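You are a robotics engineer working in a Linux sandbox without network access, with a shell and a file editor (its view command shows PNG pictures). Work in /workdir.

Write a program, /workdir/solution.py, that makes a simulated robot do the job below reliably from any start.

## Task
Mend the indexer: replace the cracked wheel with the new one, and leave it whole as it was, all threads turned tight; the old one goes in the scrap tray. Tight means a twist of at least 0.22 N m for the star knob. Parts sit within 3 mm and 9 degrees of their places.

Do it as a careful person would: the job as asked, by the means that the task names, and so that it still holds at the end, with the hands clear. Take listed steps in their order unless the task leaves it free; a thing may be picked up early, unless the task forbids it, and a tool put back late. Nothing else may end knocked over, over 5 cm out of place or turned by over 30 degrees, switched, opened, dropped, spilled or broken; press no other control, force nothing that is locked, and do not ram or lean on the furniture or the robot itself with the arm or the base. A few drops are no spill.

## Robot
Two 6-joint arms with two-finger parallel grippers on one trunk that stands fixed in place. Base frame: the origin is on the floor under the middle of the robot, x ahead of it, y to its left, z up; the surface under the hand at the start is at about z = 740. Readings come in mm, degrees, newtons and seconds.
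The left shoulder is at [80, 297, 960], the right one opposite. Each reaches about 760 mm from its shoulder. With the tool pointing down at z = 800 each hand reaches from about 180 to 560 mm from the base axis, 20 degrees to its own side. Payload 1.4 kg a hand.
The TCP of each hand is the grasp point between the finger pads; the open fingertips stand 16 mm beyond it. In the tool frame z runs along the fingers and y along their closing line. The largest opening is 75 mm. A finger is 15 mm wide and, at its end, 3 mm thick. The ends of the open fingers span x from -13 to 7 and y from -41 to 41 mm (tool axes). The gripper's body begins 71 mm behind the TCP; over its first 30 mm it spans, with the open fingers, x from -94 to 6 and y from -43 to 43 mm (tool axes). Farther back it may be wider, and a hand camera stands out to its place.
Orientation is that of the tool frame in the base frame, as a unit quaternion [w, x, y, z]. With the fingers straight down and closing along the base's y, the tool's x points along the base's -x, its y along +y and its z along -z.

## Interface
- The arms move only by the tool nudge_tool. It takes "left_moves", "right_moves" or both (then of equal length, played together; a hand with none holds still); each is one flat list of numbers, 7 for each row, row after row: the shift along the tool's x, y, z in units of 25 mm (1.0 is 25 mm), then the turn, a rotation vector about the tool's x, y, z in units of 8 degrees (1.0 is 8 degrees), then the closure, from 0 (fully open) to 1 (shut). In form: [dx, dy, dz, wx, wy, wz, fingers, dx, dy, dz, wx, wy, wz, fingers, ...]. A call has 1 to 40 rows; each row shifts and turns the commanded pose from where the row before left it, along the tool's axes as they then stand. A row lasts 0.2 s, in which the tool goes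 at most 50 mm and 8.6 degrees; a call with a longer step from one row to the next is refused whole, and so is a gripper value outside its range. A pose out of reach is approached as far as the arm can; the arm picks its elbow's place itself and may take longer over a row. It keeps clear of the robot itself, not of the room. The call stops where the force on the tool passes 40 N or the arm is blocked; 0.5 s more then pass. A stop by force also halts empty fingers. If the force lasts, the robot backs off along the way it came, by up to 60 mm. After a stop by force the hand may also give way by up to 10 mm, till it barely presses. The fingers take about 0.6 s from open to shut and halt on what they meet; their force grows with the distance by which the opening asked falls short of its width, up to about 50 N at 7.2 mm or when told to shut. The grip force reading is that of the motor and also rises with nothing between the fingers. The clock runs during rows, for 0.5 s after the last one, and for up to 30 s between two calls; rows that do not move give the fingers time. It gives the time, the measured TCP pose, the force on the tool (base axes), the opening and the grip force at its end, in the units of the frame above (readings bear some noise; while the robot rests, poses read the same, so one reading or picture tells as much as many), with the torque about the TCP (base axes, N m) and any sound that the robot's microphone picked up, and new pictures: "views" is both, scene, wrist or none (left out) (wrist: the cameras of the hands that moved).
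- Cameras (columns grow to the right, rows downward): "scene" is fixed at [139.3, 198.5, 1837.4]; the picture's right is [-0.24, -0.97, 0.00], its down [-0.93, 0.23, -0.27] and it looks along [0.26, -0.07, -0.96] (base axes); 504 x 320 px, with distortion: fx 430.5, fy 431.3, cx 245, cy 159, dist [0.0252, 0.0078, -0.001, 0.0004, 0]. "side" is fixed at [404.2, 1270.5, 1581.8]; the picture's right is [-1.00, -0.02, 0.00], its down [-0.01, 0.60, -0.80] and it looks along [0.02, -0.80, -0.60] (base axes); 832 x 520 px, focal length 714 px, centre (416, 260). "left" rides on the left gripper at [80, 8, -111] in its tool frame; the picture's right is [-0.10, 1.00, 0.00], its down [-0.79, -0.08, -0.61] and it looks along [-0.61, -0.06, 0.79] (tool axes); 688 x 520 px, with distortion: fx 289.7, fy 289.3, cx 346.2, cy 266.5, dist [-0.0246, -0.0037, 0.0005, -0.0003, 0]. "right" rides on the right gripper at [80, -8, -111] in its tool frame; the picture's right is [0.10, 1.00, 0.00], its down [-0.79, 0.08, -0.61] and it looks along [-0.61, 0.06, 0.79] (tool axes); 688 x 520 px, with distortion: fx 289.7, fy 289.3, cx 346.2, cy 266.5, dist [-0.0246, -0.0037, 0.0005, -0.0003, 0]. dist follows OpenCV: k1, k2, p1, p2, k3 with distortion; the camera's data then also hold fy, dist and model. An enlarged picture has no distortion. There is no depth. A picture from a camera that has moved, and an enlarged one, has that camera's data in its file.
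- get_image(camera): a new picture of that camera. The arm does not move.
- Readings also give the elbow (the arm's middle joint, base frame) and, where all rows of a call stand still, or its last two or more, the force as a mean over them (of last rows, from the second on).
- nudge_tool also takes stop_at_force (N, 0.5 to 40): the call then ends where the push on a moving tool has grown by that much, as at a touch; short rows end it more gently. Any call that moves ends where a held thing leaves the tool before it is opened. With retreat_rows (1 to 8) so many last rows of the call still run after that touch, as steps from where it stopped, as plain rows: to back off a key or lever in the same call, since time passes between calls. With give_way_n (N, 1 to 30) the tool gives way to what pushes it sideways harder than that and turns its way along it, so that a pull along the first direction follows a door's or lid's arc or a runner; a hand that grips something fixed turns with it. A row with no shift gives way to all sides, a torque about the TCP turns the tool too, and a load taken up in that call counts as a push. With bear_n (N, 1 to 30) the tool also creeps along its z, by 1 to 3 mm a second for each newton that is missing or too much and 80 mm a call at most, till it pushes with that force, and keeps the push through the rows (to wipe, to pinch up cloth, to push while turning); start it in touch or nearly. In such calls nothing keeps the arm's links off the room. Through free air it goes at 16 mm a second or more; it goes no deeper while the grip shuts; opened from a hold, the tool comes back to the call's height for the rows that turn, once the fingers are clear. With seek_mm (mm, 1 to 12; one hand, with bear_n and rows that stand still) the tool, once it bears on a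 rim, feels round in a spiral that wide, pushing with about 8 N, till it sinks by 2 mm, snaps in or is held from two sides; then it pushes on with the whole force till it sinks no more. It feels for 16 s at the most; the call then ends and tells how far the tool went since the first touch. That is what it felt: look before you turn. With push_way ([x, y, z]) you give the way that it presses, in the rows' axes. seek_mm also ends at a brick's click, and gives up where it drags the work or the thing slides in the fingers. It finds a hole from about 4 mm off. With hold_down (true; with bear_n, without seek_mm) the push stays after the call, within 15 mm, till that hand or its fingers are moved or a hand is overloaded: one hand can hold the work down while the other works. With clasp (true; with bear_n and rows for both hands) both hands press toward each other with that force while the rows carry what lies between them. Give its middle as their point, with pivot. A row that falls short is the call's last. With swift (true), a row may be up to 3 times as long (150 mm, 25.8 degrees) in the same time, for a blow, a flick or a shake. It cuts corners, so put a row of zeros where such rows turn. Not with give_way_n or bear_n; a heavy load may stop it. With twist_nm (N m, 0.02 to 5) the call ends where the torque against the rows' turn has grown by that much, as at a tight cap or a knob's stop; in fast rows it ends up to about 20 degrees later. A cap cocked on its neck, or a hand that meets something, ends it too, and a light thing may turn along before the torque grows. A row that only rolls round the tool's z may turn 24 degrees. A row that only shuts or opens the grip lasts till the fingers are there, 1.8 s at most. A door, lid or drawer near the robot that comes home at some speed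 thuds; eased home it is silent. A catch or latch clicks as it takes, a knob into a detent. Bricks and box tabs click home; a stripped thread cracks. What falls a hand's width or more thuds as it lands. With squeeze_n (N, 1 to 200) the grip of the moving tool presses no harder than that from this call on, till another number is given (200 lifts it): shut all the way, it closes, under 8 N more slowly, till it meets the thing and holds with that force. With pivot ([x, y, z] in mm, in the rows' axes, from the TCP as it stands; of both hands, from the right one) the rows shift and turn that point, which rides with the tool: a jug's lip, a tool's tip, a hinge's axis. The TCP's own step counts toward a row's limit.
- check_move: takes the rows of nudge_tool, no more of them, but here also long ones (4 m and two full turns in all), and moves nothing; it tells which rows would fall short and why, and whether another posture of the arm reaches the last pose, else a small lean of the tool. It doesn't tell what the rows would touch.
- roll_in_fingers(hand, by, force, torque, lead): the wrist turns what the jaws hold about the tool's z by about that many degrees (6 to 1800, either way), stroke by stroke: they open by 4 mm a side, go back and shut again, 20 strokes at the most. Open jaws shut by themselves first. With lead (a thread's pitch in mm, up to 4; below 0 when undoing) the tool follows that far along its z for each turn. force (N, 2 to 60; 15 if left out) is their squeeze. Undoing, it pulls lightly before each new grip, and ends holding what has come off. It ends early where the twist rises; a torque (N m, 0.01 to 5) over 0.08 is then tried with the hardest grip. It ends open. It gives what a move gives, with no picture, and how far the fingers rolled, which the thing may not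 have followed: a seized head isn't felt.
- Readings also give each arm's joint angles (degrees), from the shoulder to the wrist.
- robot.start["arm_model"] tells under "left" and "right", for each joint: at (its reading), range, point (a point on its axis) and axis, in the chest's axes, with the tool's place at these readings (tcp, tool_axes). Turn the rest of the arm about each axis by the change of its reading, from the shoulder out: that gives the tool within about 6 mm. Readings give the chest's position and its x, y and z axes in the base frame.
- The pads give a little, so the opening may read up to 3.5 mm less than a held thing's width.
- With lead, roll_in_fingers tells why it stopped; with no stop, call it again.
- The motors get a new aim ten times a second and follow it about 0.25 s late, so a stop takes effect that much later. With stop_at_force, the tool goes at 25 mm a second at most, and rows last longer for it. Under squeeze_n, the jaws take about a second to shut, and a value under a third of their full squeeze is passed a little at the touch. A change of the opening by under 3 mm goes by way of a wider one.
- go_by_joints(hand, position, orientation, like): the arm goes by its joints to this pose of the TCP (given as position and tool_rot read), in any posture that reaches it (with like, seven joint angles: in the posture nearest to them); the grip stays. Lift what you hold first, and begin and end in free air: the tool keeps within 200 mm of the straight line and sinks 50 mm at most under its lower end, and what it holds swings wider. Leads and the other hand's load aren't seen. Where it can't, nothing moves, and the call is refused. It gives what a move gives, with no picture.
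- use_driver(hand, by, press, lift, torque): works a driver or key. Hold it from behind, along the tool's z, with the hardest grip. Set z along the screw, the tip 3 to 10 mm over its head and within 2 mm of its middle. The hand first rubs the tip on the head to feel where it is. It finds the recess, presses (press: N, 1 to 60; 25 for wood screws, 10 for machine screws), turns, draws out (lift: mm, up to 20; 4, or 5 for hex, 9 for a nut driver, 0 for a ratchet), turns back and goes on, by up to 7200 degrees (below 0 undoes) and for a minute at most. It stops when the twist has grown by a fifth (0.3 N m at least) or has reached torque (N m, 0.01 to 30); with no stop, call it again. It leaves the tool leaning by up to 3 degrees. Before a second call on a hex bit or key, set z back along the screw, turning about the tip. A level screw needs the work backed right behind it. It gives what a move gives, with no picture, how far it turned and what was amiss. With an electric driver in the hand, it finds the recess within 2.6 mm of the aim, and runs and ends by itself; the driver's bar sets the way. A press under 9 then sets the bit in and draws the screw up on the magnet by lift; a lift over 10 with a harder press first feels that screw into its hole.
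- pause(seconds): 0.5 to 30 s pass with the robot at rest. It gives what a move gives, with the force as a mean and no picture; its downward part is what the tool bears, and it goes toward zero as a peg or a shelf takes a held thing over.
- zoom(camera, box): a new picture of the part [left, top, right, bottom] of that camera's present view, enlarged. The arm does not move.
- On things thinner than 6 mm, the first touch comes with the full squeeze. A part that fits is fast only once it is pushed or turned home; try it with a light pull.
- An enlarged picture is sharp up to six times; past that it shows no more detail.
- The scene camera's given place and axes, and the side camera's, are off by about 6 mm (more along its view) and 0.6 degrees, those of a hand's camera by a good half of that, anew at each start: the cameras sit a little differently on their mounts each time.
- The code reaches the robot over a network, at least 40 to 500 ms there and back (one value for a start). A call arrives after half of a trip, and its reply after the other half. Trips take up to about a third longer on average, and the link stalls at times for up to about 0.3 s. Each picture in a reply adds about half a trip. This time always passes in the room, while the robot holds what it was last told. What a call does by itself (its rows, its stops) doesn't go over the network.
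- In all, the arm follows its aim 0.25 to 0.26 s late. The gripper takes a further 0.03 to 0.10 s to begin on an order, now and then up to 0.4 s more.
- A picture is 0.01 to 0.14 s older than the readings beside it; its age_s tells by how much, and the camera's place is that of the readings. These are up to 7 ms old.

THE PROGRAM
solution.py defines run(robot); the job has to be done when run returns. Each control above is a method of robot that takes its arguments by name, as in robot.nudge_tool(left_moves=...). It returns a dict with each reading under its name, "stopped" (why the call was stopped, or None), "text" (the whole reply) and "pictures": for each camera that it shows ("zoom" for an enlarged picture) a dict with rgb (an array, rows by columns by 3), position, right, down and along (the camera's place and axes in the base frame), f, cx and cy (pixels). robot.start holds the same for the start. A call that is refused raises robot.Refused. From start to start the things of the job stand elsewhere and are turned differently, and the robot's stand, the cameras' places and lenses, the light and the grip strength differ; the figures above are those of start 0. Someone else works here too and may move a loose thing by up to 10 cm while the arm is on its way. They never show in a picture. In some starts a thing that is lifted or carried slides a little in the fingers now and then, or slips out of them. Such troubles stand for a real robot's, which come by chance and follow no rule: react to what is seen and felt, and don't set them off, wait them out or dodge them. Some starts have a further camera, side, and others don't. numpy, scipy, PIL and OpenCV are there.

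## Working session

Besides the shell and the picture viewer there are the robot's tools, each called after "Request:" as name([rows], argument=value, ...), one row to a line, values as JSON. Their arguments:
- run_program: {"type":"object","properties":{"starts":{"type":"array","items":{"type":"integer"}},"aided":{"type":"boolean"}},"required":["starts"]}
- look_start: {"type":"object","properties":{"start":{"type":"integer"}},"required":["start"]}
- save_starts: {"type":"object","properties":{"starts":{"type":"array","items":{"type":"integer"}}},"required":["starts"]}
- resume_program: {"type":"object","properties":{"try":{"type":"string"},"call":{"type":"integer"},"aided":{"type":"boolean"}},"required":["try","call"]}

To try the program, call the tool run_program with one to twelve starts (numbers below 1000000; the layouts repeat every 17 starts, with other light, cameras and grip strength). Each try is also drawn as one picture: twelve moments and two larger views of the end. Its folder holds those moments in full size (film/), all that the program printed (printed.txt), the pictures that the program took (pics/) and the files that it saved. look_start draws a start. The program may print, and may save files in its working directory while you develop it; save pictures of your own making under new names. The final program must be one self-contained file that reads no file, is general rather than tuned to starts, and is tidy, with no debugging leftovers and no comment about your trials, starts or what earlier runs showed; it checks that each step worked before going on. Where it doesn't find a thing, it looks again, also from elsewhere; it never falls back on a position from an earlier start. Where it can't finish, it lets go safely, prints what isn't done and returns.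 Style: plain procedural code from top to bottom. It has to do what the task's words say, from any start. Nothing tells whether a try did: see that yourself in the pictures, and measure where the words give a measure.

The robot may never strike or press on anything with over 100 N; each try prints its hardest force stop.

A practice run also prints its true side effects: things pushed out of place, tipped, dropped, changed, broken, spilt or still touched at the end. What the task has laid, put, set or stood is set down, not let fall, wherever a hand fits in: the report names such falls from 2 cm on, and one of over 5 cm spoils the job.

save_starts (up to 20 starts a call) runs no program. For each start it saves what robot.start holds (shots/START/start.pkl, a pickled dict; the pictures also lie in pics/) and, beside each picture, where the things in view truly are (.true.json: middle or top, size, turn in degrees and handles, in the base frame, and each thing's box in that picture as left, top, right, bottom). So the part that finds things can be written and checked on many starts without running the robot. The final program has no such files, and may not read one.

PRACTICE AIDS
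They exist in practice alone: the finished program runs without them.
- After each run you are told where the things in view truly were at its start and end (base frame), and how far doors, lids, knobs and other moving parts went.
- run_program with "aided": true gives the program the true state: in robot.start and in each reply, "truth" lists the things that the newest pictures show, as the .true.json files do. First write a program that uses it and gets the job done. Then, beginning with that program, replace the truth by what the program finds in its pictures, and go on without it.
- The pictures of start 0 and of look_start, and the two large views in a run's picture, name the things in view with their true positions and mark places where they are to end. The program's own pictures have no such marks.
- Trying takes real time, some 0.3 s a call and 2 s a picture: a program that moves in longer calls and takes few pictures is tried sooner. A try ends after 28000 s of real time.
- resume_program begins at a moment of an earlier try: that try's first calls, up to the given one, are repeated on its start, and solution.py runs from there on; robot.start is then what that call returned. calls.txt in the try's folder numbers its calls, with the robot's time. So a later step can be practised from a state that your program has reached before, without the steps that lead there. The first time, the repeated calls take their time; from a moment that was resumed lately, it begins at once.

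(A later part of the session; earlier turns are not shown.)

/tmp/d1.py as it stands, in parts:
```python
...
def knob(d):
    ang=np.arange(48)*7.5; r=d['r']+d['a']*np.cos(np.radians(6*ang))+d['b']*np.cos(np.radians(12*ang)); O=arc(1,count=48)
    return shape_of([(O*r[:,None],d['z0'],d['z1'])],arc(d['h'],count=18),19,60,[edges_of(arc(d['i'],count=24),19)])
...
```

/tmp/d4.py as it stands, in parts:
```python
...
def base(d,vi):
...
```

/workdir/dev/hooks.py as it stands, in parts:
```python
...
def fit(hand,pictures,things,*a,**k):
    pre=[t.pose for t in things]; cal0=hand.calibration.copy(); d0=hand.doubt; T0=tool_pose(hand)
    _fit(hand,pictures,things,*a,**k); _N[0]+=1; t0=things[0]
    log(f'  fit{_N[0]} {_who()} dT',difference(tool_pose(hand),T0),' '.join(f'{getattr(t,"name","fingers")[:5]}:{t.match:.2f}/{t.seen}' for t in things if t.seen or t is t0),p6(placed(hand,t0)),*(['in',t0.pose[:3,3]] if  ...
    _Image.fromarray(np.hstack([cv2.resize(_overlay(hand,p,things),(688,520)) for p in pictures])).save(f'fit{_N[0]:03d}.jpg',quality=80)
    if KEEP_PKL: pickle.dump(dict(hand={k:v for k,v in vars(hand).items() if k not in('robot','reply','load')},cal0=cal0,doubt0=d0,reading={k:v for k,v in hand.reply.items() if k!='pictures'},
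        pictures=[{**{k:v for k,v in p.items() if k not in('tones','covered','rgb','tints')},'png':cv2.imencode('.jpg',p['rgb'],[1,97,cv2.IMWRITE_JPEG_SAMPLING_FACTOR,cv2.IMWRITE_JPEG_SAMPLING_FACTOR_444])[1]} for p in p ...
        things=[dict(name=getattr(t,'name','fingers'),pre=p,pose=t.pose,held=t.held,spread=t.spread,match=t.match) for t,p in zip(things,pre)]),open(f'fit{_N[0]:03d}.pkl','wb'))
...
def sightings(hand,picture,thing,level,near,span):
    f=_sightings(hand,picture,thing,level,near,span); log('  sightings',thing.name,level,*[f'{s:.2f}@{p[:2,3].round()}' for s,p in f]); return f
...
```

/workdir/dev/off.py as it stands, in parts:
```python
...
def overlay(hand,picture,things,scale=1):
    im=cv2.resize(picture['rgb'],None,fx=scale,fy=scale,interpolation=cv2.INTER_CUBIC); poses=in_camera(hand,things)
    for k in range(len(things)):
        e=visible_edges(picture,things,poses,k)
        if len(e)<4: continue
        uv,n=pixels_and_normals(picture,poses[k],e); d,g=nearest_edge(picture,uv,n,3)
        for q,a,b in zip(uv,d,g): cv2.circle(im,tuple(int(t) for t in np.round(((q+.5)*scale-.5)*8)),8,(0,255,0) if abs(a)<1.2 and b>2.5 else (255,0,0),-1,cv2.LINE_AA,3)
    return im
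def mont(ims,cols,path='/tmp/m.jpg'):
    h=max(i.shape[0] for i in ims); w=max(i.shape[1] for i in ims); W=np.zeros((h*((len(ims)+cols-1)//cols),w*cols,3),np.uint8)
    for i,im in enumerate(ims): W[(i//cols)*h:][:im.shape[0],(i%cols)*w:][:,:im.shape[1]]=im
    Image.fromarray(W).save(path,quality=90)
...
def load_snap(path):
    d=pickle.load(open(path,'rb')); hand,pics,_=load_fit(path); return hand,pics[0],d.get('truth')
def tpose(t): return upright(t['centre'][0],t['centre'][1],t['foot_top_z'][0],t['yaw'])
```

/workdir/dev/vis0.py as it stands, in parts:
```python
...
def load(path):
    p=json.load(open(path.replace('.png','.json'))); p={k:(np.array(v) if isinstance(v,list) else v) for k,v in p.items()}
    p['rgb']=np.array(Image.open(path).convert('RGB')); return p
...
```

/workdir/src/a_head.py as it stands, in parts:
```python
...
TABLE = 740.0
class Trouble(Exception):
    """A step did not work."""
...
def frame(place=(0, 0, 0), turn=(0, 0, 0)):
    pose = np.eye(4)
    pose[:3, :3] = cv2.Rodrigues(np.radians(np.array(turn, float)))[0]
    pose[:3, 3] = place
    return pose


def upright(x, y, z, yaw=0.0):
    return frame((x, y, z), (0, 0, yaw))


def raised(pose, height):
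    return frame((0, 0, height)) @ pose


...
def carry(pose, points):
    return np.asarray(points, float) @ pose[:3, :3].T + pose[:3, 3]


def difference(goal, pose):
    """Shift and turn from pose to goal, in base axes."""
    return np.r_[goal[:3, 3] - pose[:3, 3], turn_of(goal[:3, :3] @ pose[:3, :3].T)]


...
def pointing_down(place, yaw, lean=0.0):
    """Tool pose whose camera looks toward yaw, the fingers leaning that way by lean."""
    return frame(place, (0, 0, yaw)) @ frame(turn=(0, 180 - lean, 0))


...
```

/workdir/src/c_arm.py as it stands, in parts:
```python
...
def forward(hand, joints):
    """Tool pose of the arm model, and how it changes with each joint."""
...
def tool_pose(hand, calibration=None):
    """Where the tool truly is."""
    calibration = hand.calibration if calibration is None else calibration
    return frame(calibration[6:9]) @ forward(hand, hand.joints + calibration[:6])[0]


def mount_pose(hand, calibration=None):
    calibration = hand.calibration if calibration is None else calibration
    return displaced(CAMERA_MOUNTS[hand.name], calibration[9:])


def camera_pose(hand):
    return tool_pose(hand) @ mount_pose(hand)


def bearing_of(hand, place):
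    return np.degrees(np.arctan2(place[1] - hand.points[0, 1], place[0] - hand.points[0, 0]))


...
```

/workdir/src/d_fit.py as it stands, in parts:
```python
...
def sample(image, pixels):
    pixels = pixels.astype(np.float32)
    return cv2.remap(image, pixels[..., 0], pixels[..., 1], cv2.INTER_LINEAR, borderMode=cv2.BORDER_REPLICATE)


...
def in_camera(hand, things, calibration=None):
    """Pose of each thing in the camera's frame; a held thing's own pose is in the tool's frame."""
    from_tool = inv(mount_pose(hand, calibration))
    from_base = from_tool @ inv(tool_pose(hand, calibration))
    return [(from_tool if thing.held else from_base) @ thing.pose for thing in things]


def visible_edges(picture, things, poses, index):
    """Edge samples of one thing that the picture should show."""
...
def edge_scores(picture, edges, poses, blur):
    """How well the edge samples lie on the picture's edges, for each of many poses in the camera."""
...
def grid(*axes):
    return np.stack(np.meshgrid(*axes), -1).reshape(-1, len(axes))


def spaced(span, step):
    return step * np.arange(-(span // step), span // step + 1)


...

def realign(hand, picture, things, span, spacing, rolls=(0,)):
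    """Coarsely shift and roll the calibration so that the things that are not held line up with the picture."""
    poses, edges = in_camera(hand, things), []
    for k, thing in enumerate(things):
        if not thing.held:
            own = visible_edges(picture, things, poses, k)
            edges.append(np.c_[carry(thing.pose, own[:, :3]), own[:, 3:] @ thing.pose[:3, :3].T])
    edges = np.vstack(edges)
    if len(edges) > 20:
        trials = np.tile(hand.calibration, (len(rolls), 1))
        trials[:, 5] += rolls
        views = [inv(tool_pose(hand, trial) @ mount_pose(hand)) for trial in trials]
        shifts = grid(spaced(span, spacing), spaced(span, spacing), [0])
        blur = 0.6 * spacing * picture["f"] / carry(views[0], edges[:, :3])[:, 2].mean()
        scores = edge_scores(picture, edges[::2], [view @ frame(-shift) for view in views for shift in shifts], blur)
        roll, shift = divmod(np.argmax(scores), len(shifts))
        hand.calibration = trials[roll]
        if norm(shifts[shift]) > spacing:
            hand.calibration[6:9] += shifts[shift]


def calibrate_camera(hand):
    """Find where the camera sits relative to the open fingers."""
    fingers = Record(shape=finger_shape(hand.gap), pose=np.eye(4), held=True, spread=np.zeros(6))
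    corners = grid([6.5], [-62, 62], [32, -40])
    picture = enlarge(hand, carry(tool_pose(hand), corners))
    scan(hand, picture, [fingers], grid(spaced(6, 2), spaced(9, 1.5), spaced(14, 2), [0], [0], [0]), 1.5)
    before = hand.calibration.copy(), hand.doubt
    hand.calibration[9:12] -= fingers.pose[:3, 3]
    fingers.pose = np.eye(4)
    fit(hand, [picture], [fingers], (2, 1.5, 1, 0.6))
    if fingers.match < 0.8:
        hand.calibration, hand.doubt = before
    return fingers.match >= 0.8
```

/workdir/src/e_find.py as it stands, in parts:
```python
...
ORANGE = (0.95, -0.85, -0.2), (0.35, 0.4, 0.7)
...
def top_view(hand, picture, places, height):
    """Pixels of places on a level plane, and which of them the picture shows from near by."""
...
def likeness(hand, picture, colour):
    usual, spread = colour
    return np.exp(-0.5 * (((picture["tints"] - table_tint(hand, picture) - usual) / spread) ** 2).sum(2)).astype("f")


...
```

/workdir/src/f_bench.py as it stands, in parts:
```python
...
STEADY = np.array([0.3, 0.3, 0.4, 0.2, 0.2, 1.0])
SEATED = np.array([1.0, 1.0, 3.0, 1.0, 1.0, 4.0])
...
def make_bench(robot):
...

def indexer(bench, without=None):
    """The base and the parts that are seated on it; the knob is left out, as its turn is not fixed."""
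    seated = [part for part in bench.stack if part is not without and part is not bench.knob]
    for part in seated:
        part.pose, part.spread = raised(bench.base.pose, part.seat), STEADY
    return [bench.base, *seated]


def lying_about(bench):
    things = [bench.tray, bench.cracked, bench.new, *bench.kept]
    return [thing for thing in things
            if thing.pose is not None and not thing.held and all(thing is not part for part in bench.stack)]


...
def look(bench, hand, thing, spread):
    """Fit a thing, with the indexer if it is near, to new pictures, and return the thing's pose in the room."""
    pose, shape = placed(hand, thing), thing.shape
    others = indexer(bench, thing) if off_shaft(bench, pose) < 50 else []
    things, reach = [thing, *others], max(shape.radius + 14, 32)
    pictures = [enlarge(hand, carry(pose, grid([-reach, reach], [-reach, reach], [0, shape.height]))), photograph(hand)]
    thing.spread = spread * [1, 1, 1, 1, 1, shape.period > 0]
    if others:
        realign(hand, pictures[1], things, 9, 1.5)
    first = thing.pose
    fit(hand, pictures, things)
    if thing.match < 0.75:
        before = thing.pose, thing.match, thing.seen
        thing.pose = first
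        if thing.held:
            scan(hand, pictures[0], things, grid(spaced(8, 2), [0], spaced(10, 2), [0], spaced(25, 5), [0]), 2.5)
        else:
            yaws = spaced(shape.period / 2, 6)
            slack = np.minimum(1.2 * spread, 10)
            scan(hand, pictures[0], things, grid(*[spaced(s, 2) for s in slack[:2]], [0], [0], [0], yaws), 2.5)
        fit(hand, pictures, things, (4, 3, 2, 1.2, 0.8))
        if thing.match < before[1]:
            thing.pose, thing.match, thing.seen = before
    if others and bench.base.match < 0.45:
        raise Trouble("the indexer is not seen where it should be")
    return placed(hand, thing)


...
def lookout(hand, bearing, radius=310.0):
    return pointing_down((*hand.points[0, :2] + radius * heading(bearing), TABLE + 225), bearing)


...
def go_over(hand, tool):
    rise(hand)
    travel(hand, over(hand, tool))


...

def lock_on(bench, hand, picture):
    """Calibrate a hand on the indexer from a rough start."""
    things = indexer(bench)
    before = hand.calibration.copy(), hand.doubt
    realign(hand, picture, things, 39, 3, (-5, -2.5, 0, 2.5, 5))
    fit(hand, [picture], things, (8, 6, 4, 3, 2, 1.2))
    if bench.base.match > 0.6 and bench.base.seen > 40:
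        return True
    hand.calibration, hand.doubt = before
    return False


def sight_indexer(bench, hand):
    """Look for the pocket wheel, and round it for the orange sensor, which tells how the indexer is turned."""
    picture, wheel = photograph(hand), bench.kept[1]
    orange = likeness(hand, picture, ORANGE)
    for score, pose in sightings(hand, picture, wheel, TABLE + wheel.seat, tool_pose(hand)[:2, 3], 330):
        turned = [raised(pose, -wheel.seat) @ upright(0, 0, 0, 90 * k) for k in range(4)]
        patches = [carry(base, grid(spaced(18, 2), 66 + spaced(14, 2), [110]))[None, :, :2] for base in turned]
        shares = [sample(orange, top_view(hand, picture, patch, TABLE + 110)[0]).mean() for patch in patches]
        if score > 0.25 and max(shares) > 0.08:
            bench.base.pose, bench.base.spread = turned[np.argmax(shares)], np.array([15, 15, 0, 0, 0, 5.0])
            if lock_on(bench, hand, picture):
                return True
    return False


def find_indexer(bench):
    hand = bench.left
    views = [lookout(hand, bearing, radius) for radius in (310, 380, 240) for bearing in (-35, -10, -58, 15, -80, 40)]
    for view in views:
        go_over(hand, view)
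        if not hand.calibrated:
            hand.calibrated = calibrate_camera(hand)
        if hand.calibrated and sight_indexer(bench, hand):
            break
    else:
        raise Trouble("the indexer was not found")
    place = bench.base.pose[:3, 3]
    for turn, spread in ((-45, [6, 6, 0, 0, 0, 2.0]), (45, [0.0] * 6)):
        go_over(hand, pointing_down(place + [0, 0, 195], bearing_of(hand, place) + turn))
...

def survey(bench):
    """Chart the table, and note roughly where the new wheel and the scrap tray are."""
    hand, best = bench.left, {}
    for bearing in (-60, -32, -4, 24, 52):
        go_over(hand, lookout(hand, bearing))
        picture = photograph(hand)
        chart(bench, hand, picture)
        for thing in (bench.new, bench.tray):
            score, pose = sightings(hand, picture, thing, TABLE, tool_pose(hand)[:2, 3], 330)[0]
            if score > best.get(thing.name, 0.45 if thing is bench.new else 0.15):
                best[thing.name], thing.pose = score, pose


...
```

View /tmp/m.jpg

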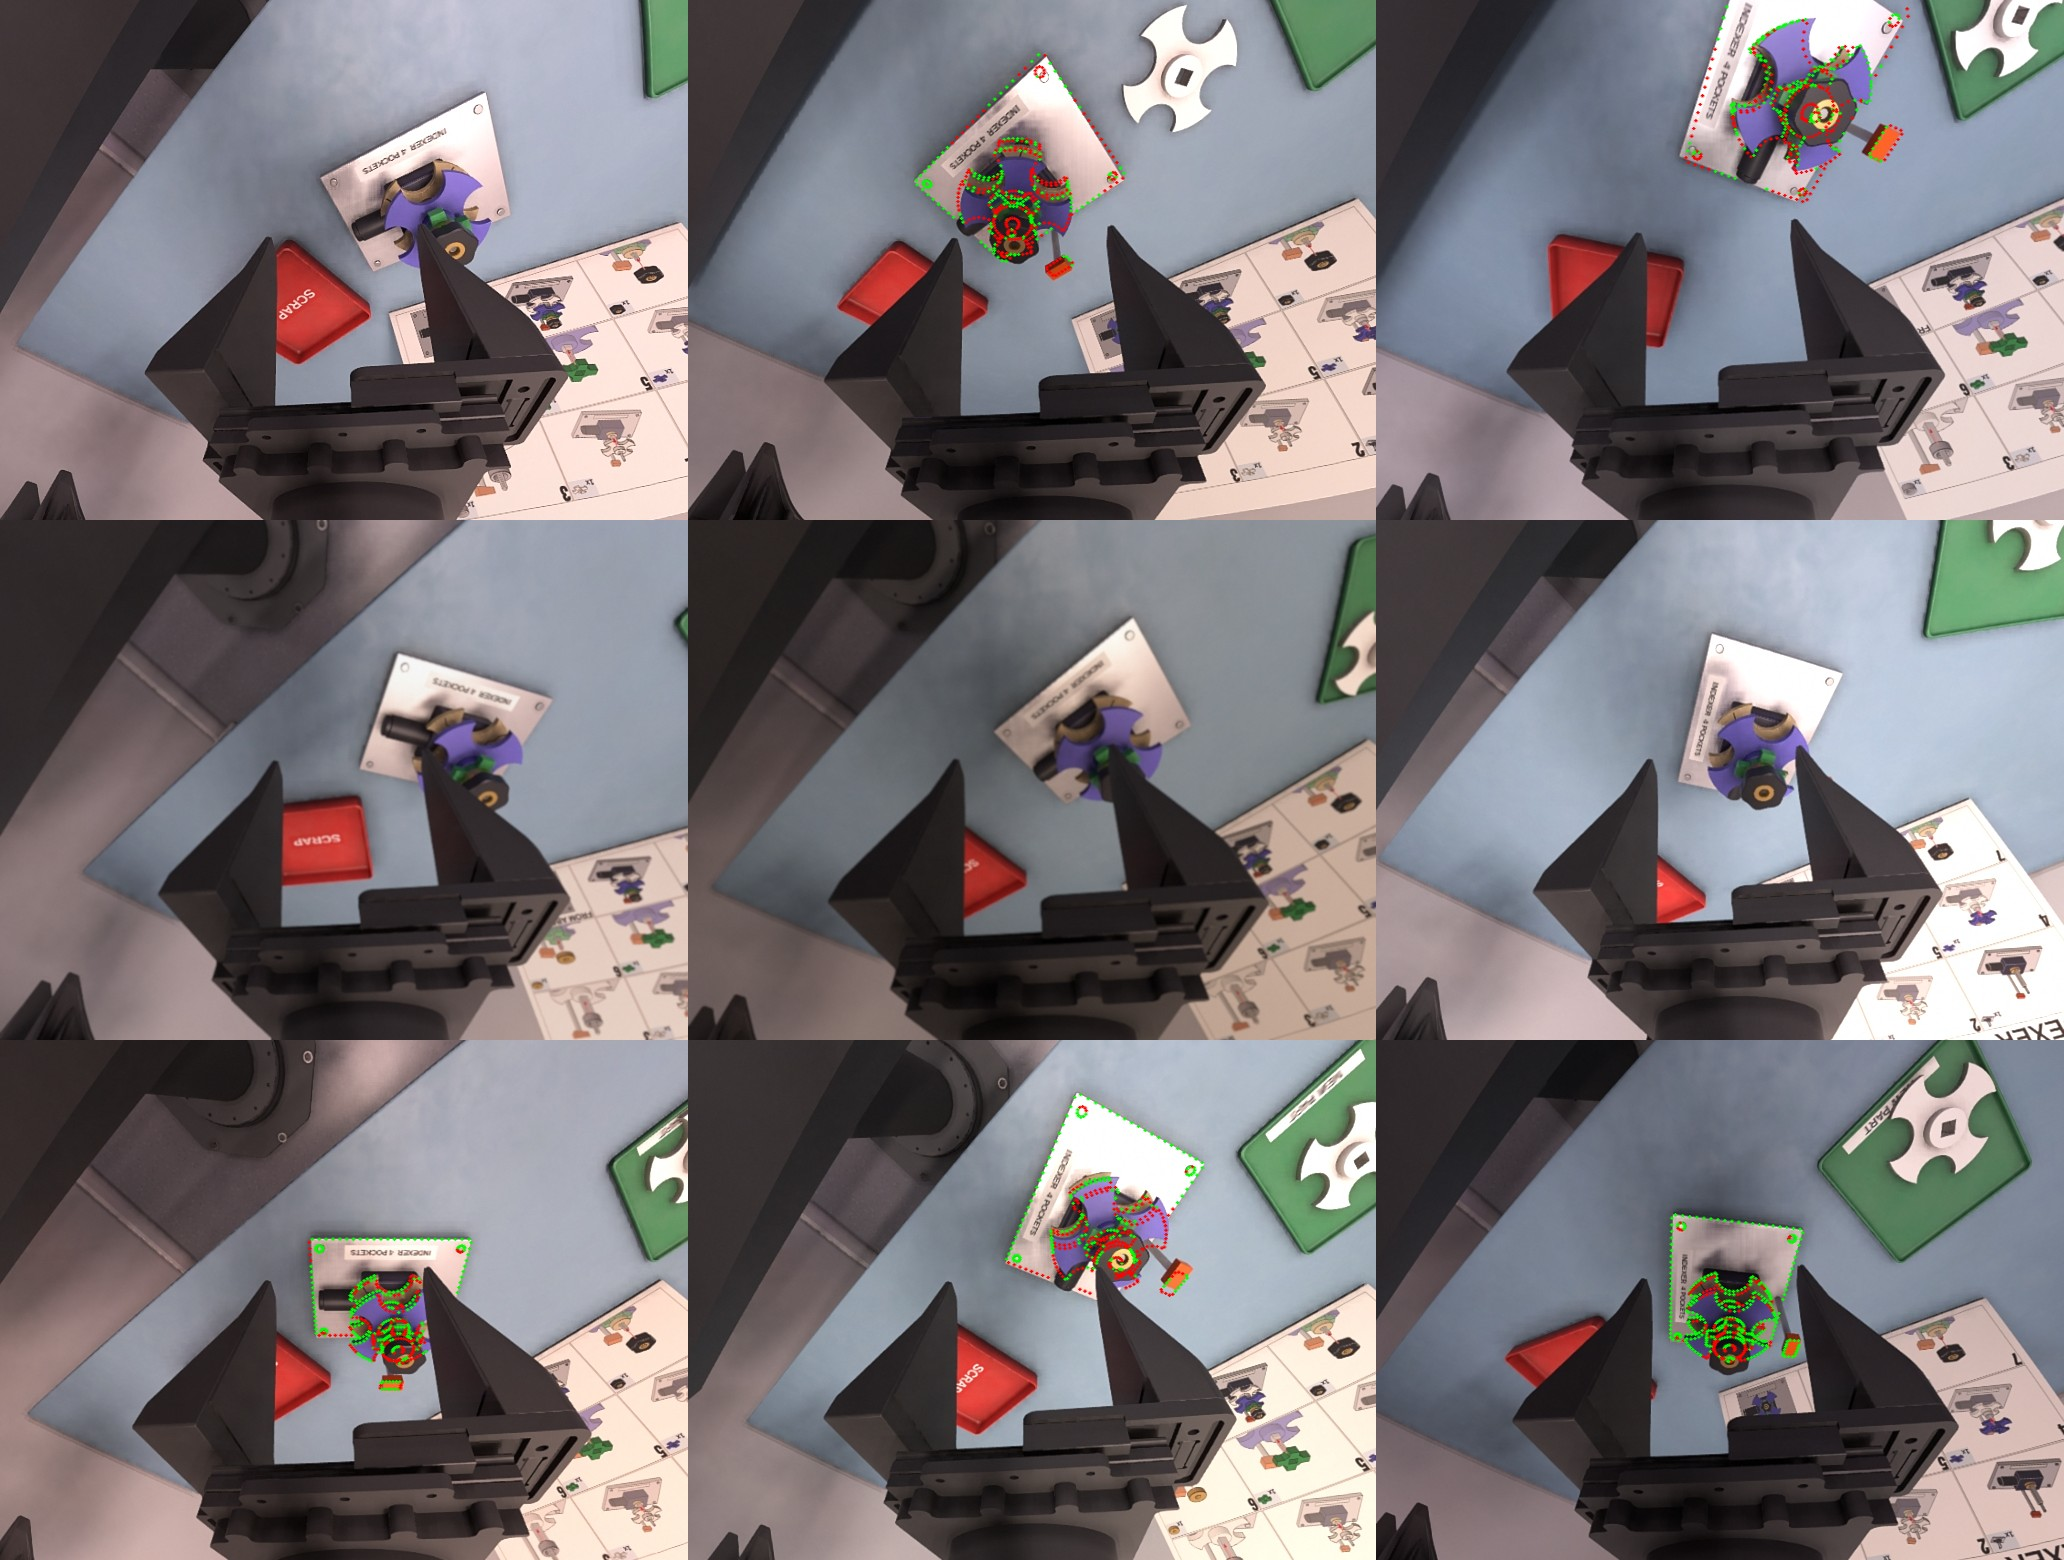

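```bash
cd /workdir && python3 - <<'E'
p='/workdir/src/f_bench.py'; s=open(p).read()
a=s.index('def indexer('); b=s.index('def lying_about')
s=s[:a]+'''def indexer(bench, without=None):
    """The base and the parts that are on it."""
    seated = [part for part in bench.stack if part is not without]
    for part in seated:
        if part is bench.knob:
            part.spread = SEATED
        else:
            part.pose, part.spread = raised(bench.base.pose, part.seat), STEADY
    return [bench.base, *seated]


'''+s[b:]
a=s.index('def lock_on('); b=s.index('def survey')
s=s[:a]+'''def lock_on(bench, hand, picture):
    """Calibrate a hand on the indexer from a rough start: on its plate first, then on all of it."""
    things = indexer(bench)
    hidden = [Record(**{**vars(part), "shape": Record(edges=np.zeros((0, 6)), solids=part.shape.solids)})
              for part in things[1:]]
    before, doubt = hand.calibration.copy(), hand.doubt
    realign(hand, picture, things, 39, 3, (-5, -2.5, 0, 2.5, 5))
    fit(hand, [picture], [bench.base, *hidden], (12, 10, 8, 6, 4, 3))
    hand.doubt = doubt
    fit(hand, [picture], things, (3, 2, 1.5, 1.2))
    if bench.base.match > 0.65 and bench.base.seen > 50:
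        return True
    hand.calibration, hand.doubt = before, doubt
    return False


def sight_indexer(bench, hand):
    """Look for the pocket wheel, and round it for the orange sensor, which tells how the indexer is turned."""
    picture, wheel = photograph(hand), bench.kept[1]
    orange = likeness(hand, picture, ORANGE)
    pose = sightings(hand, picture, wheel, TABLE + wheel.seat, tool_pose(hand)[:2, 3], 100)[0][1]
    turned = [raised(pose, -wheel.seat) @ upright(0, 0, 0, 90 * k) for k in range(4)]
    patches = [carry(base, grid(spaced(18, 2), 66 + spaced(14, 2), [110]))[None, :, :2] for base in turned]
    shares = [sample(orange, top_view(hand, picture, patch, TABLE + 110)[0]).mean() for patch in patches]
    bench.base.pose = turned[np.argmax(shares)]
    bench.knob.pose = raised(bench.base.pose, bench.knob.seat)
    return max(shares) > 0.06 and lock_on(bench, hand, picture)


def find_indexer(bench):
    """Find the indexer and calibrate the left hand on it; the arm's stand counts as unknown meanwhile."""
    hand, wheel = bench.left, bench.kept[1]
    hand.doubt = hand.doubt + np.diag(np.r_[5, np.zeros(5), 30, 30, np.zeros(7)] ** 2)
    views = [lookout(hand, bearing, radius) for radius in (340, 400, 260) for bearing in (-30, -5, -55, 20, -80, 45)]
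    for view in views:
        go_over(hand, view)
        hand.calibrated = hand.calibrated or calibrate_camera(hand)
        score, pose = sightings(hand, photograph(hand), wheel, TABLE + wheel.seat, view[:2, 3], 330)[0]
        if hand.calibrated and score > 0.25:
            go_over(hand, pointing_down((*pose[:2, 3], TABLE + 205), bearing_of(hand, pose[:2, 3]) - 70))
            if sight_indexer(bench, hand):
                break
    else:
        raise Trouble("the indexer was not found")
    place = bench.base.pose[:3, 3]
    for turn in (0, 70):
        go_over(hand, pointing_down(place + [0, 0, 190], bearing_of(hand, place) + turn))
        if not lock_on(bench, hand, photograph(hand)):
            raise Trouble("the indexer was not recognised from near by")
    seen_from = tool_pose(hand)
    hand.calibration[[0, 6, 7]] = 0
    for thing in indexer(bench):
        thing.pose = tool_pose(hand) @ inv(seen_from) @ thing.pose


'''+s[b:]
open(p,'w').write(s)
E
cat > /tmp/t1.py <<'E'
exec(open('/workdir/dev/off.py').read())
import time
st=pickle.load(open('/workdir/shots/0/start.pkl','rb'))
ims=[]
for d in sorted(glob.glob('/workdir/runs/01[12]_*')):
    t0=time.time()
    bench=make_bench(Record(start=st))
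    hand,pic,T=load_snap(d+'/hover.pkl'); hand.load=None
    hand.doubt = hand.doubt + np.diag(np.r_[5, np.zeros(5), 30, 30, np.zeros(7)] ** 2)
    photograph=lambda h:pic
    ok=sight_indexer(bench,hand)
    B=tpose(T['indexer base'])
    out=f'{d[-7:]} {ok} m {bench.base.match:.2f}/{bench.base.seen} {bench.knob.match:.2f}'
    ims.append(overlay(hand,pic,indexer(bench))[:330,130:560])
    if ok:
        h2,p2,_=load_snap(d+'/sv0.pkl'); h2.calibration=hand.calibration.copy(); h2.doubt=hand.doubt+np.diag(np.r_[np.full(6,.23),np.full(3,.95),np.zeros(6)]**2)
        ok2=lock_on(bench,h2,p2); 
        s=tool_pose(h2); h2.calibration[[0,6,7]]=0
        out+=f'| {ok2} m {bench.base.match:.2f}/{bench.base.seen} {difference(tool_pose(h2)@inv(s)@bench.base.pose,B)[[0,1,5]]} {h2.calibration[:9]}'
    print(out,round(time.time()-t0,1))
mont(ims,5)
E
python3 /tmp/t1.py
```

```text
start17 True m 0.90/130 0.97| True m 0.89/106 [-10.89   3.09   1.42] [0.   0.03 0.34 2.28 1.48 0.98 0.   0.   0.19] 5.7
start18 True m 0.71/90 0.44| True m 0.70/90 [10.25  6.13 -0.64] [ 0.   -0.21  0.11 -2.3   0.93  0.61  0.    0.   -0.89] 5.8
start19 True m 0.88/132 0.86| True m 0.88/108 [-5.54 -1.14  0.67] [ 0.    0.19  0.1   1.25 -0.18 -2.65  0.    0.    0.01] 5.6
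start20 True m 0.88/117 0.97| True m 0.78/88 [-15.15  -6.82  -5.23] [ 0.   -0.19  0.95  2.57  2.1  -1.27  0.    0.   -0.02] 5.3
start21 True m 0.92/126 0.95| True m 0.87/103 [ 2.1  -5.95 -2.69] [ 0.    0.22 -0.11  0.91 -0.15 -2.8   0.    0.    0.01] 4.5
start22 True m 0.90/135 0.94| True m 0.89/95 [-0.59  6.01  0.08] [ 0.   -0.1   0.43  0.01  3.77  0.91  0.    0.   -0.11] 5.2
start23 True m 0.93/131 0.88| True m 0.95/113 [-0.95  0.54  0.81] [ 0.    0.11  0.02  0.17  0.32 -0.66  0.    0.    0.02] 5.1
start24 True m 0.68/102 0.28| True m 0.70/85 [-7.14 -4.61  2.98] [0.   0.7  0.21 2.69 0.5  0.18 0.   0.   0.57] 5.2
start25 True m 0.86/112 0.91| True m 0.80/76 [-10.74  -2.21  -1.84] [ 0.    0.28  0.54  2.37  2.05 -2.29  0.    0.   -0.18] 4.6
start26 True m 0.89/114 0.91| True m 0.91/125 [ 1.15 -3.48  4.76] [ 0.    0.23 -0.26  0.48 -0.15 -0.02  0.    0.    0.34] 5.1
start27 True m 0.86/118 0.91| True m 0.79/81 [-0.62 -5.97 -1.69] [ 0.    0.05  0.07  0.62 -0.31  0.15  0.    0.   -0.24] 4.9
start28 True m 0.79/112 0.83| True m 0.83/87 [-5.91  3.27  0.7 ] [ 0.   -0.1   0.39  1.36  1.89  1.95  0.    0.    0.01] 5.5
start29 True m 0.91/108 0.91| True m 0.83/104 [-18.23  -2.68  -3.71] [ 0.   -0.24  1.25  2.34  0.62 -1.86  0.    0.    0.12] 6.5
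start30 True m 0.90/125 0.90| True m 0.81/108 [4.25 5.73 1.57] [ 0.   -0.13  0.11 -0.37  2.11 -0.06  0.    0.    0.15] 6.2
start31 True m 0.89/128 0.93| True m 0.81/87 [-7.46 -1.8   0.07] [0.   0.16 0.28 1.79 0.4  3.   0.   0.   0.32] 6.4
start32 True m 0.91/128 0.97| True m 0.89/108 [-12.45  -1.23  -1.65] [ 0.    0.63  0.08  2.8   0.44 -0.56  0.    0.    0.68] 6.3
start33 True m 0.85/105 0.44| True m 0.80/102 [ 1.72 -2.13 -3.45] [ 0.    0.07  0.12 -1.29 -0.07 -2.35  0.    0.   -0.41] 6.2
```

View /tmp/m.jpg

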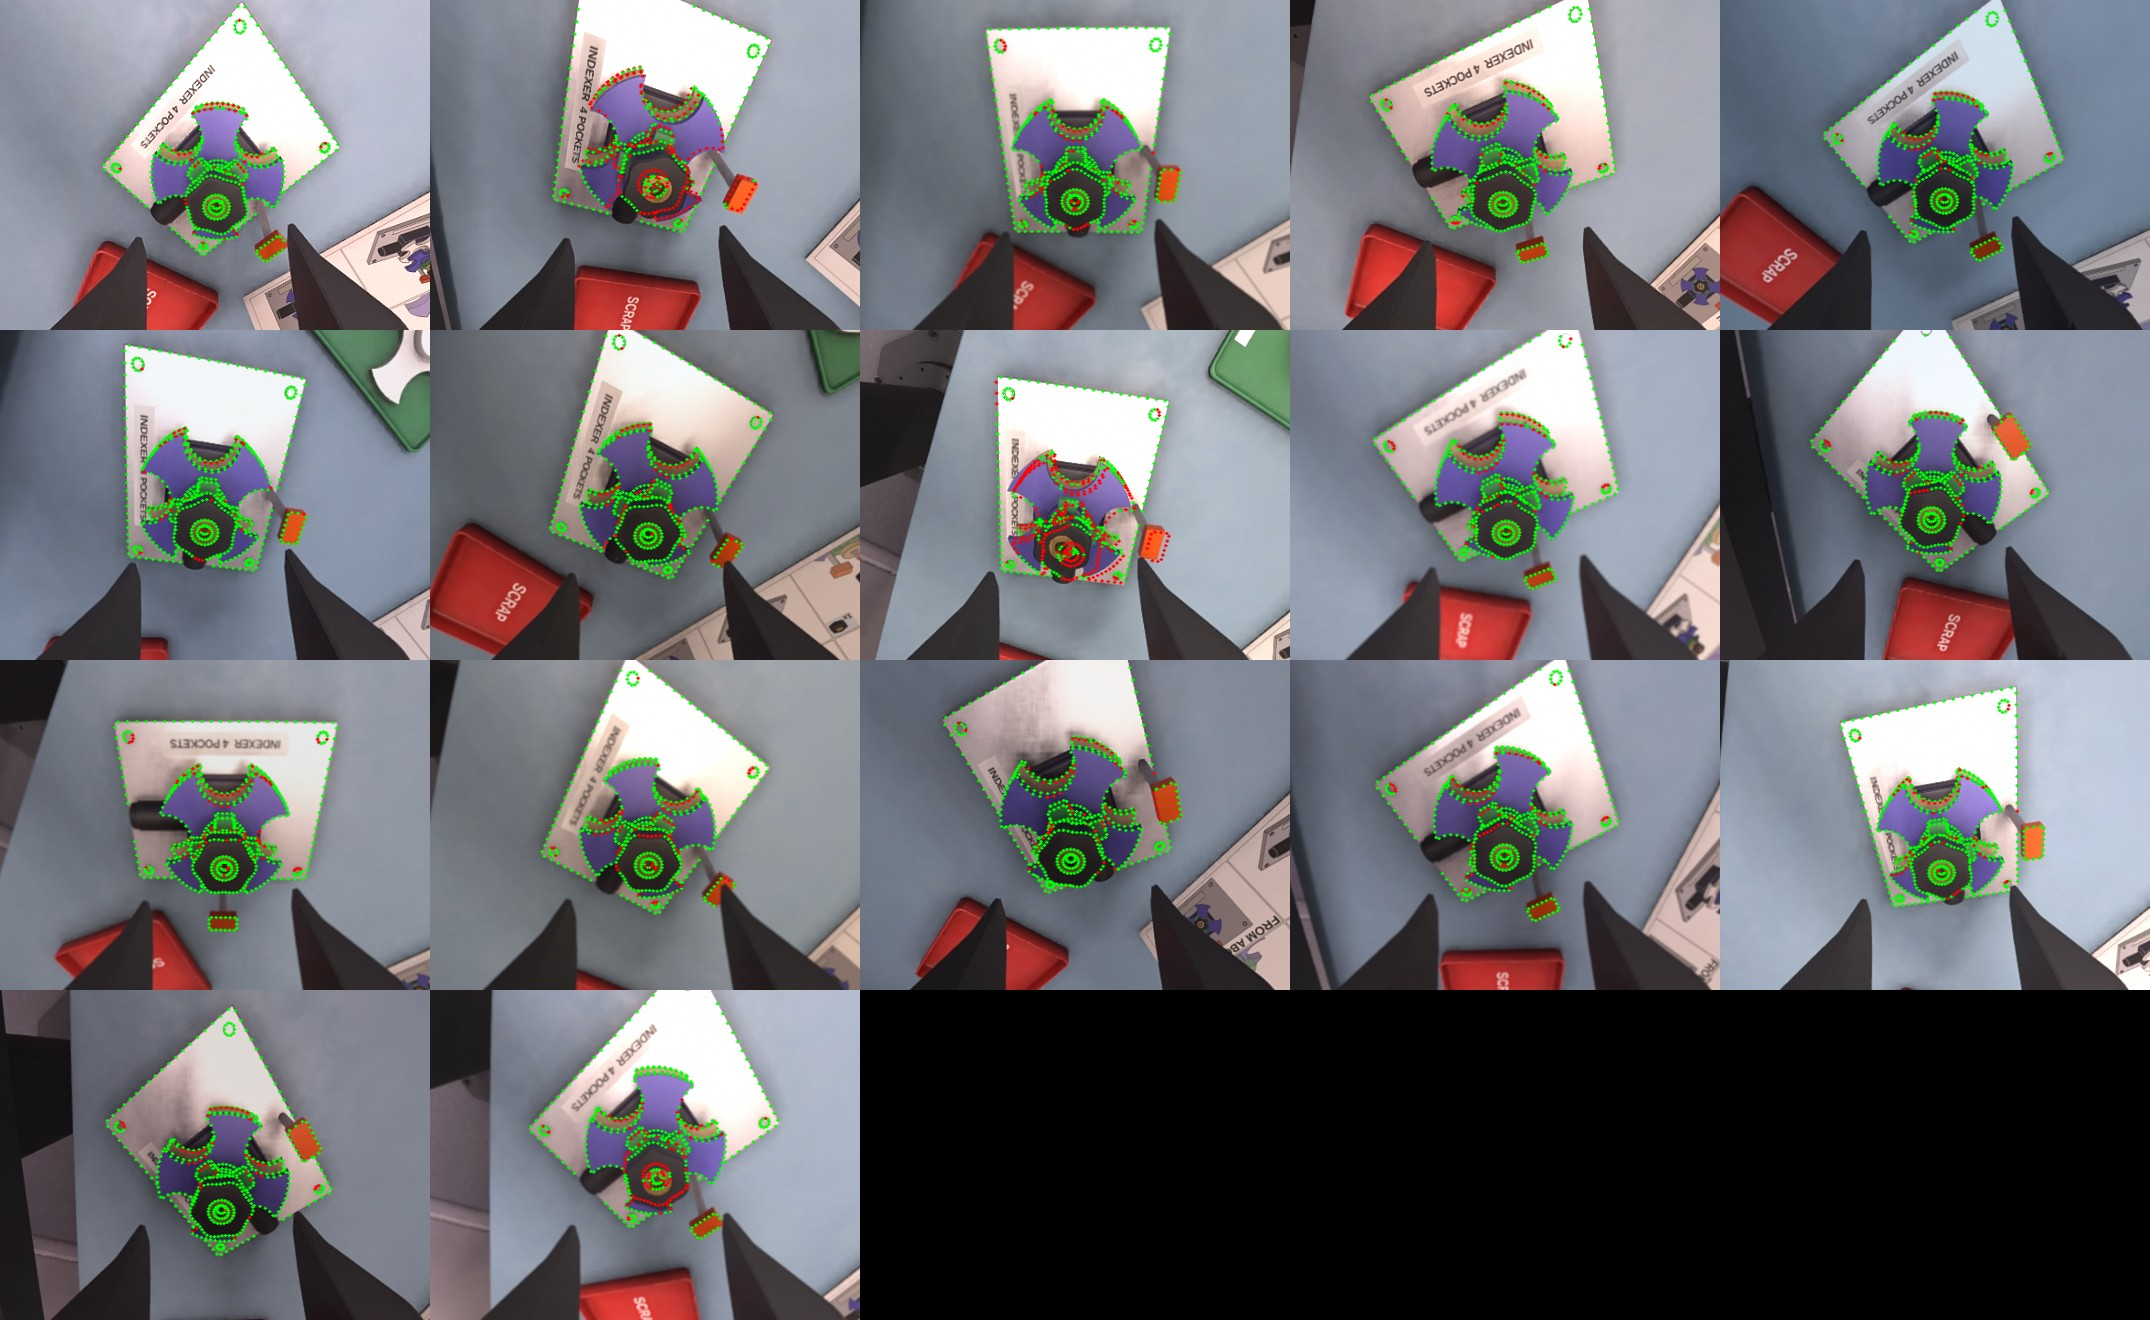

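```bash
cd /workdir && python3 - <<'E'
p='/workdir/src/d_fit.py'; s=open(p).read()
a=s.index('def realign('); b=s.index('def calibrate_camera')
s=s[:a]+'''def realign(hand, picture, things, pivot, changes, spacing):
    """Correct the calibration coarsely: try changes about a pivot on all things that are not held."""
    poses, edges = in_camera(hand, things), []
    for k, thing in enumerate(things):
        if not thing.held:
            own = visible_edges(picture, things, poses, k)
            edges.append(np.c_[carry(thing.pose, own[:, :3]), own[:, 3:] @ thing.pose[:3, :3].T])
    edges, camera = np.vstack(edges), camera_pose(hand)
    if len(edges) > 20:
        views = [inv(camera) @ pivot @ frame(change[:3], change[3:]) @ inv(pivot) for change in changes]
        blur = 0.6 * spacing * picture["f"] / norm(camera[:3, 3] - edges[:, :3].mean(0))
        best = np.argmax(edge_scores(picture, edges[::2], views, blur))
        if norm(changes[best]) > spacing:
            slope = np.transpose([difference(tool_pose(hand, hand.calibration + unit) @ mount_pose(hand), camera)
                                  for unit in np.eye(len(hand.calibration))[:9]])
            gain = hand.doubt[:9, :9] @ slope.T
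            hand.calibration[:9] += gain @ np.linalg.solve(slope @ gain, difference(inv(views[best]), camera))


'''+s[b:]
open(p,'w').write(s)
p='/workdir/src/f_bench.py'; s=open(p).read()
s=s.replace('''        realign(hand, pictures[1], things, 9, 1.5)
''','''        shifts = grid(spaced(9, 1.5), spaced(9, 1.5), [0], [0], [0], [0])
        realign(hand, pictures[1], things, bench.base.pose, shifts, 1.5)
''')
s=s.replace('''    realign(hand, picture, things, 39, 3, (-5, -2.5, 0, 2.5, 5))
    fit(hand, [picture], [bench.base, *hidden], (12, 10, 8, 6, 4, 3))
    hand.doubt = doubt
    fit(hand, [picture], things, (3, 2, 1.5, 1.2))
''','''    plate = raised(bench.base.pose, 13)
    realign(hand, picture, things, plate, grid(spaced(40, 4), spaced(40, 4), [0], [0], [0], spaced(6, 3)), 4)
    fit(hand, [picture], [bench.base, *hidden], (12, 9, 6, 4, 2, 1.2))
    hand.doubt = doubt
    realign(hand, picture, things, plate, grid([0], [0], [0], spaced(5, 0.5), spaced(5, 0.5), [0]), 1)
    fit(hand, [picture], things, (3, 2, 1.5, 1.2))
''')
open(p,'w').write(s)
E
python3 /tmp/t1.py
```

```text
start17 True m 0.90/131 0.97| True m 0.89/106 [-10.9    3.11   1.45] [0.   0.03 0.35 2.28 1.48 1.   0.   0.   0.19] 5.9
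start18 True m 0.94/119 0.92| True m 0.87/111 [18.99 -0.44  0.02] [ 0.    0.37 -0.62 -3.33  0.81  1.17  0.    0.    0.02] 5.2
start19 True m 0.87/131 0.85| True m 0.87/107 [-6.2  -1.26  1.42] [ 0.    0.2   0.1   1.18 -0.17 -1.86  0.    0.    0.08] 5.7
start20 True m 0.89/119 0.97| True m 0.77/92 [-12.93   0.33  -0.88] [ 0.   -0.12  0.79  2.61  2.08  3.2   0.    0.   -0.36] 5.7
start21 True m 0.92/126 0.95| True m 0.87/104 [-4.74 -1.88 -0.38] [ 0.   -0.27  0.53  0.79 -0.14 -0.46  0.    0.   -0.27] 5.5
start22 True m 0.90/135 0.94| True m 0.91/97 [-0.55  6.05  0.14] [ 0.   -0.1   0.43  0.01  3.8   0.97  0.    0.   -0.12] 6.0
start23 True m 0.94/132 0.88| True m 0.95/113 [-0.91  0.6   0.84] [ 0.    0.12  0.    0.17  0.34 -0.62  0.    0.    0.02] 5.6
start24 True m 0.88/129 0.95| True m 0.86/106 [-21.81  -0.19   0.91] [ 0.    0.61  0.62  4.55 -0.21 -1.76  0.    0.    0.35] 4.5
start25 True m 0.87/113 0.90| True m 0.79/75 [-10.     4.86   0.67] [ 0.    0.28  0.6   2.31  2.23  0.45  0.    0.   -0.51] 4.2
start26 True m 0.88/112 0.91| True m 0.91/125 [-0.13 -0.42  1.36] [ 0.    0.05 -0.09  0.46 -0.13 -3.49  0.    0.   -0.03] 5.1
start27 True m 0.86/119 0.91| True m 0.80/82 [-3.43 -3.34 -0.38] [ 0.   -0.08  0.32  0.54 -0.41  1.42  0.    0.    0.05] 5.4
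start28 True m 0.79/112 0.82| True m 0.83/87 [-5.9   3.34  0.71] [ 0.   -0.11  0.41  1.35  1.9   1.96  0.    0.   -0.02] 5.4
start29 True m 0.91/108 0.91| True m 0.83/105 [-11.76  -0.63   0.12] [ 0.    0.32  0.4   2.45  0.5   2.03  0.    0.   -0.11] 4.7
start30 True m 0.91/126 0.91| True m 0.79/106 [2.75 4.45 0.41] [ 0.   -0.23  0.19 -0.5   1.94 -1.28  0.    0.   -0.1 ] 5.3
start31 True m 0.89/128 0.93| True m 0.82/88 [-7.45 -2.56 -0.43] [0.   0.01 0.42 1.68 0.37 2.49 0.   0.   0.24] 4.2
start32 True m 0.89/126 0.98| True m 0.88/107 [-10.6   -3.14  -0.16] [0.   0.57 0.09 2.65 0.22 0.85 0.   0.   0.54] 4.7
start33 True m 0.91/108 0.97| True m 0.79/100 [ 6.23 -2.03  0.09] [ 0.    0.54 -0.52 -1.26 -0.1   1.2   0.    0.   -0.45] 5.2
```

```bash
cd /workdir && cat > /tmp/t2.py <<'E'
exec(open('/workdir/dev/off.py').read())
st=pickle.load(open('/workdir/shots/0/start.pkl','rb'))
rows=[]
for d in sorted(glob.glob('/workdir/runs/01[12]_*')):
    bench=make_bench(Record(start=st))
    hand,pic,T=load_snap(d+'/hover.pkl'); hand.load=None
    hand.doubt = hand.doubt + np.diag(np.r_[5, np.zeros(5), 30, 30, np.zeros(7)] ** 2)
    photograph=lambda h:pic
    ok=sight_indexer(bench,hand); B=tpose(T['indexer base'])
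    out=d[-7:]
    h2,p2,_=load_snap(d+'/sv0.pkl'); h2.calibration=hand.calibration.copy(); h2.doubt=hand.doubt+np.diag(np.r_[np.full(6,.5),np.full(3,2),np.zeros(6)]**2)
    lock_on(bench,h2,p2)
    for h in (hand,h2):
        true=B@inv(bench.base.pose)@tool_pose(h); read=forward(h,h.joints)[0]
        e=difference(true,read); R=upright(0,0,0,bearing_of(h,read[:2,3]))[:3,:3]
        e=np.r_[e[:3]@R,e[3:]@R]
        out+=f' | {e}'
    print(out,hand.joints.round())
E
python3 /tmp/t2.py
```

```text
start17 | [ 0.02  5.11  0.94  1.48  2.6  -0.46] | [-2.48  8.67  0.83  1.57  2.58 -0.49] [ 24.  36.  68.  77.  89. -27.]
start18 | [  1.03 -11.59  -2.96   0.51  -3.51   1.09] | [ 0.95 -9.2  -1.94  0.83 -3.58  1.2 ] [ 43.  33.  73.  74.  90. -26.]
start19 | [ 0.01  5.04  0.22 -0.23  1.42 -3.24] | [-2.52  5.43 -0.42 -0.16  1.47 -3.29] [ 26.  21.  90.  69.  90. -27.]
start20 | [-3.52  7.13 -1.52  1.98  3.48  4.19] | [-2.57  8.67 -0.38  2.17  3.16  3.97] [ 28.  44.  53.  75.  86. -28.]
start21 | [-1.27  2.19  0.17 -0.43  0.99 -0.12] | [-1.92  3.92 -0.29 -0.09  0.92 -0.07] [ 15.  29.  78.  73.  89. -27.]
start22 | [ 0.23  4.06 -0.63  3.49  0.22  0.79] | [ 1.76  5.39 -0.97  3.86  0.2   0.74] [ 22.  13. 100.  67.  89. -26.]
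start23 | [ 0.32  1.18 -0.03  0.16  0.19 -1.44] | [-1.35  1.17 -0.59  0.37  0.25 -1.47] [ 17.  20.  91.  69.  90. -26.]
start24 | [-1.58 10.68 -1.    0.13  5.88 -2.68] | [-4.72 13.72 -0.27 -0.31  5.79 -2.65] [ 25.  25.  83.  71.  91. -26.]
start25 | [-1.78  4.51 -3.23  2.16  3.18 -0.39] | [-1.51  9.02 -2.06  2.3   3.25 -0.19] [ 26.  49.  44.  79.  87. -28.]
start26 | [ 2.37  2.16 -0.25 -0.03  0.54 -4.63] | [-0.54  3.14  0.4  -0.23  0.47 -4.87] [ 45.  23.  87.  70.  89. -27.]
start27 | [-1.31  1.93 -0.18 -0.38  0.7   1.79] | [-1.87  1.77 -0.14 -0.37  0.82  1.84] [ 22.  45.  53.  82.  89. -27.]
start28 | [-1.1   3.47  0.59  1.93  1.64  1.33] | [-1.66  5.7   0.31  1.95  1.55  1.16] [ 27.  38.  63.  78.  89. -27.]
start29 | [-3.78  6.21 -2.95  0.62  3.28  2.02] | [-2.77  7.34 -1.13  0.58  3.07  1.86] [ 36.  43.  54.  75.  87. -28.]
start30 | [ 3.68  1.74  0.55  2.1  -0.41 -1.89] | [ 1.8   2.18  0.08  1.87 -0.53 -1.65] [ 45.  40.  60.  79.  89. -27.]
start31 | [-3.67  4.35 -0.37  0.46  2.12  2.91] | [-3.73  4.87  0.13  0.45  2.14  2.9 ] [ 33.  37.  65.  77.  89. -27.]
start32 | [-6.88  9.61 -2.26  0.51  3.7   1.04] | [-4.8   8.6  -0.19  0.16  3.27  0.96] [ 45.  34.  71.  76.  89. -27.]
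start33 | [-0.64 -4.13 -2.45 -0.05 -1.15  1.08] | [ 1.16 -2.86 -2.28 -0.14 -1.25  1.12] [ 40.  42.  56.  81.  89. -27.]
```

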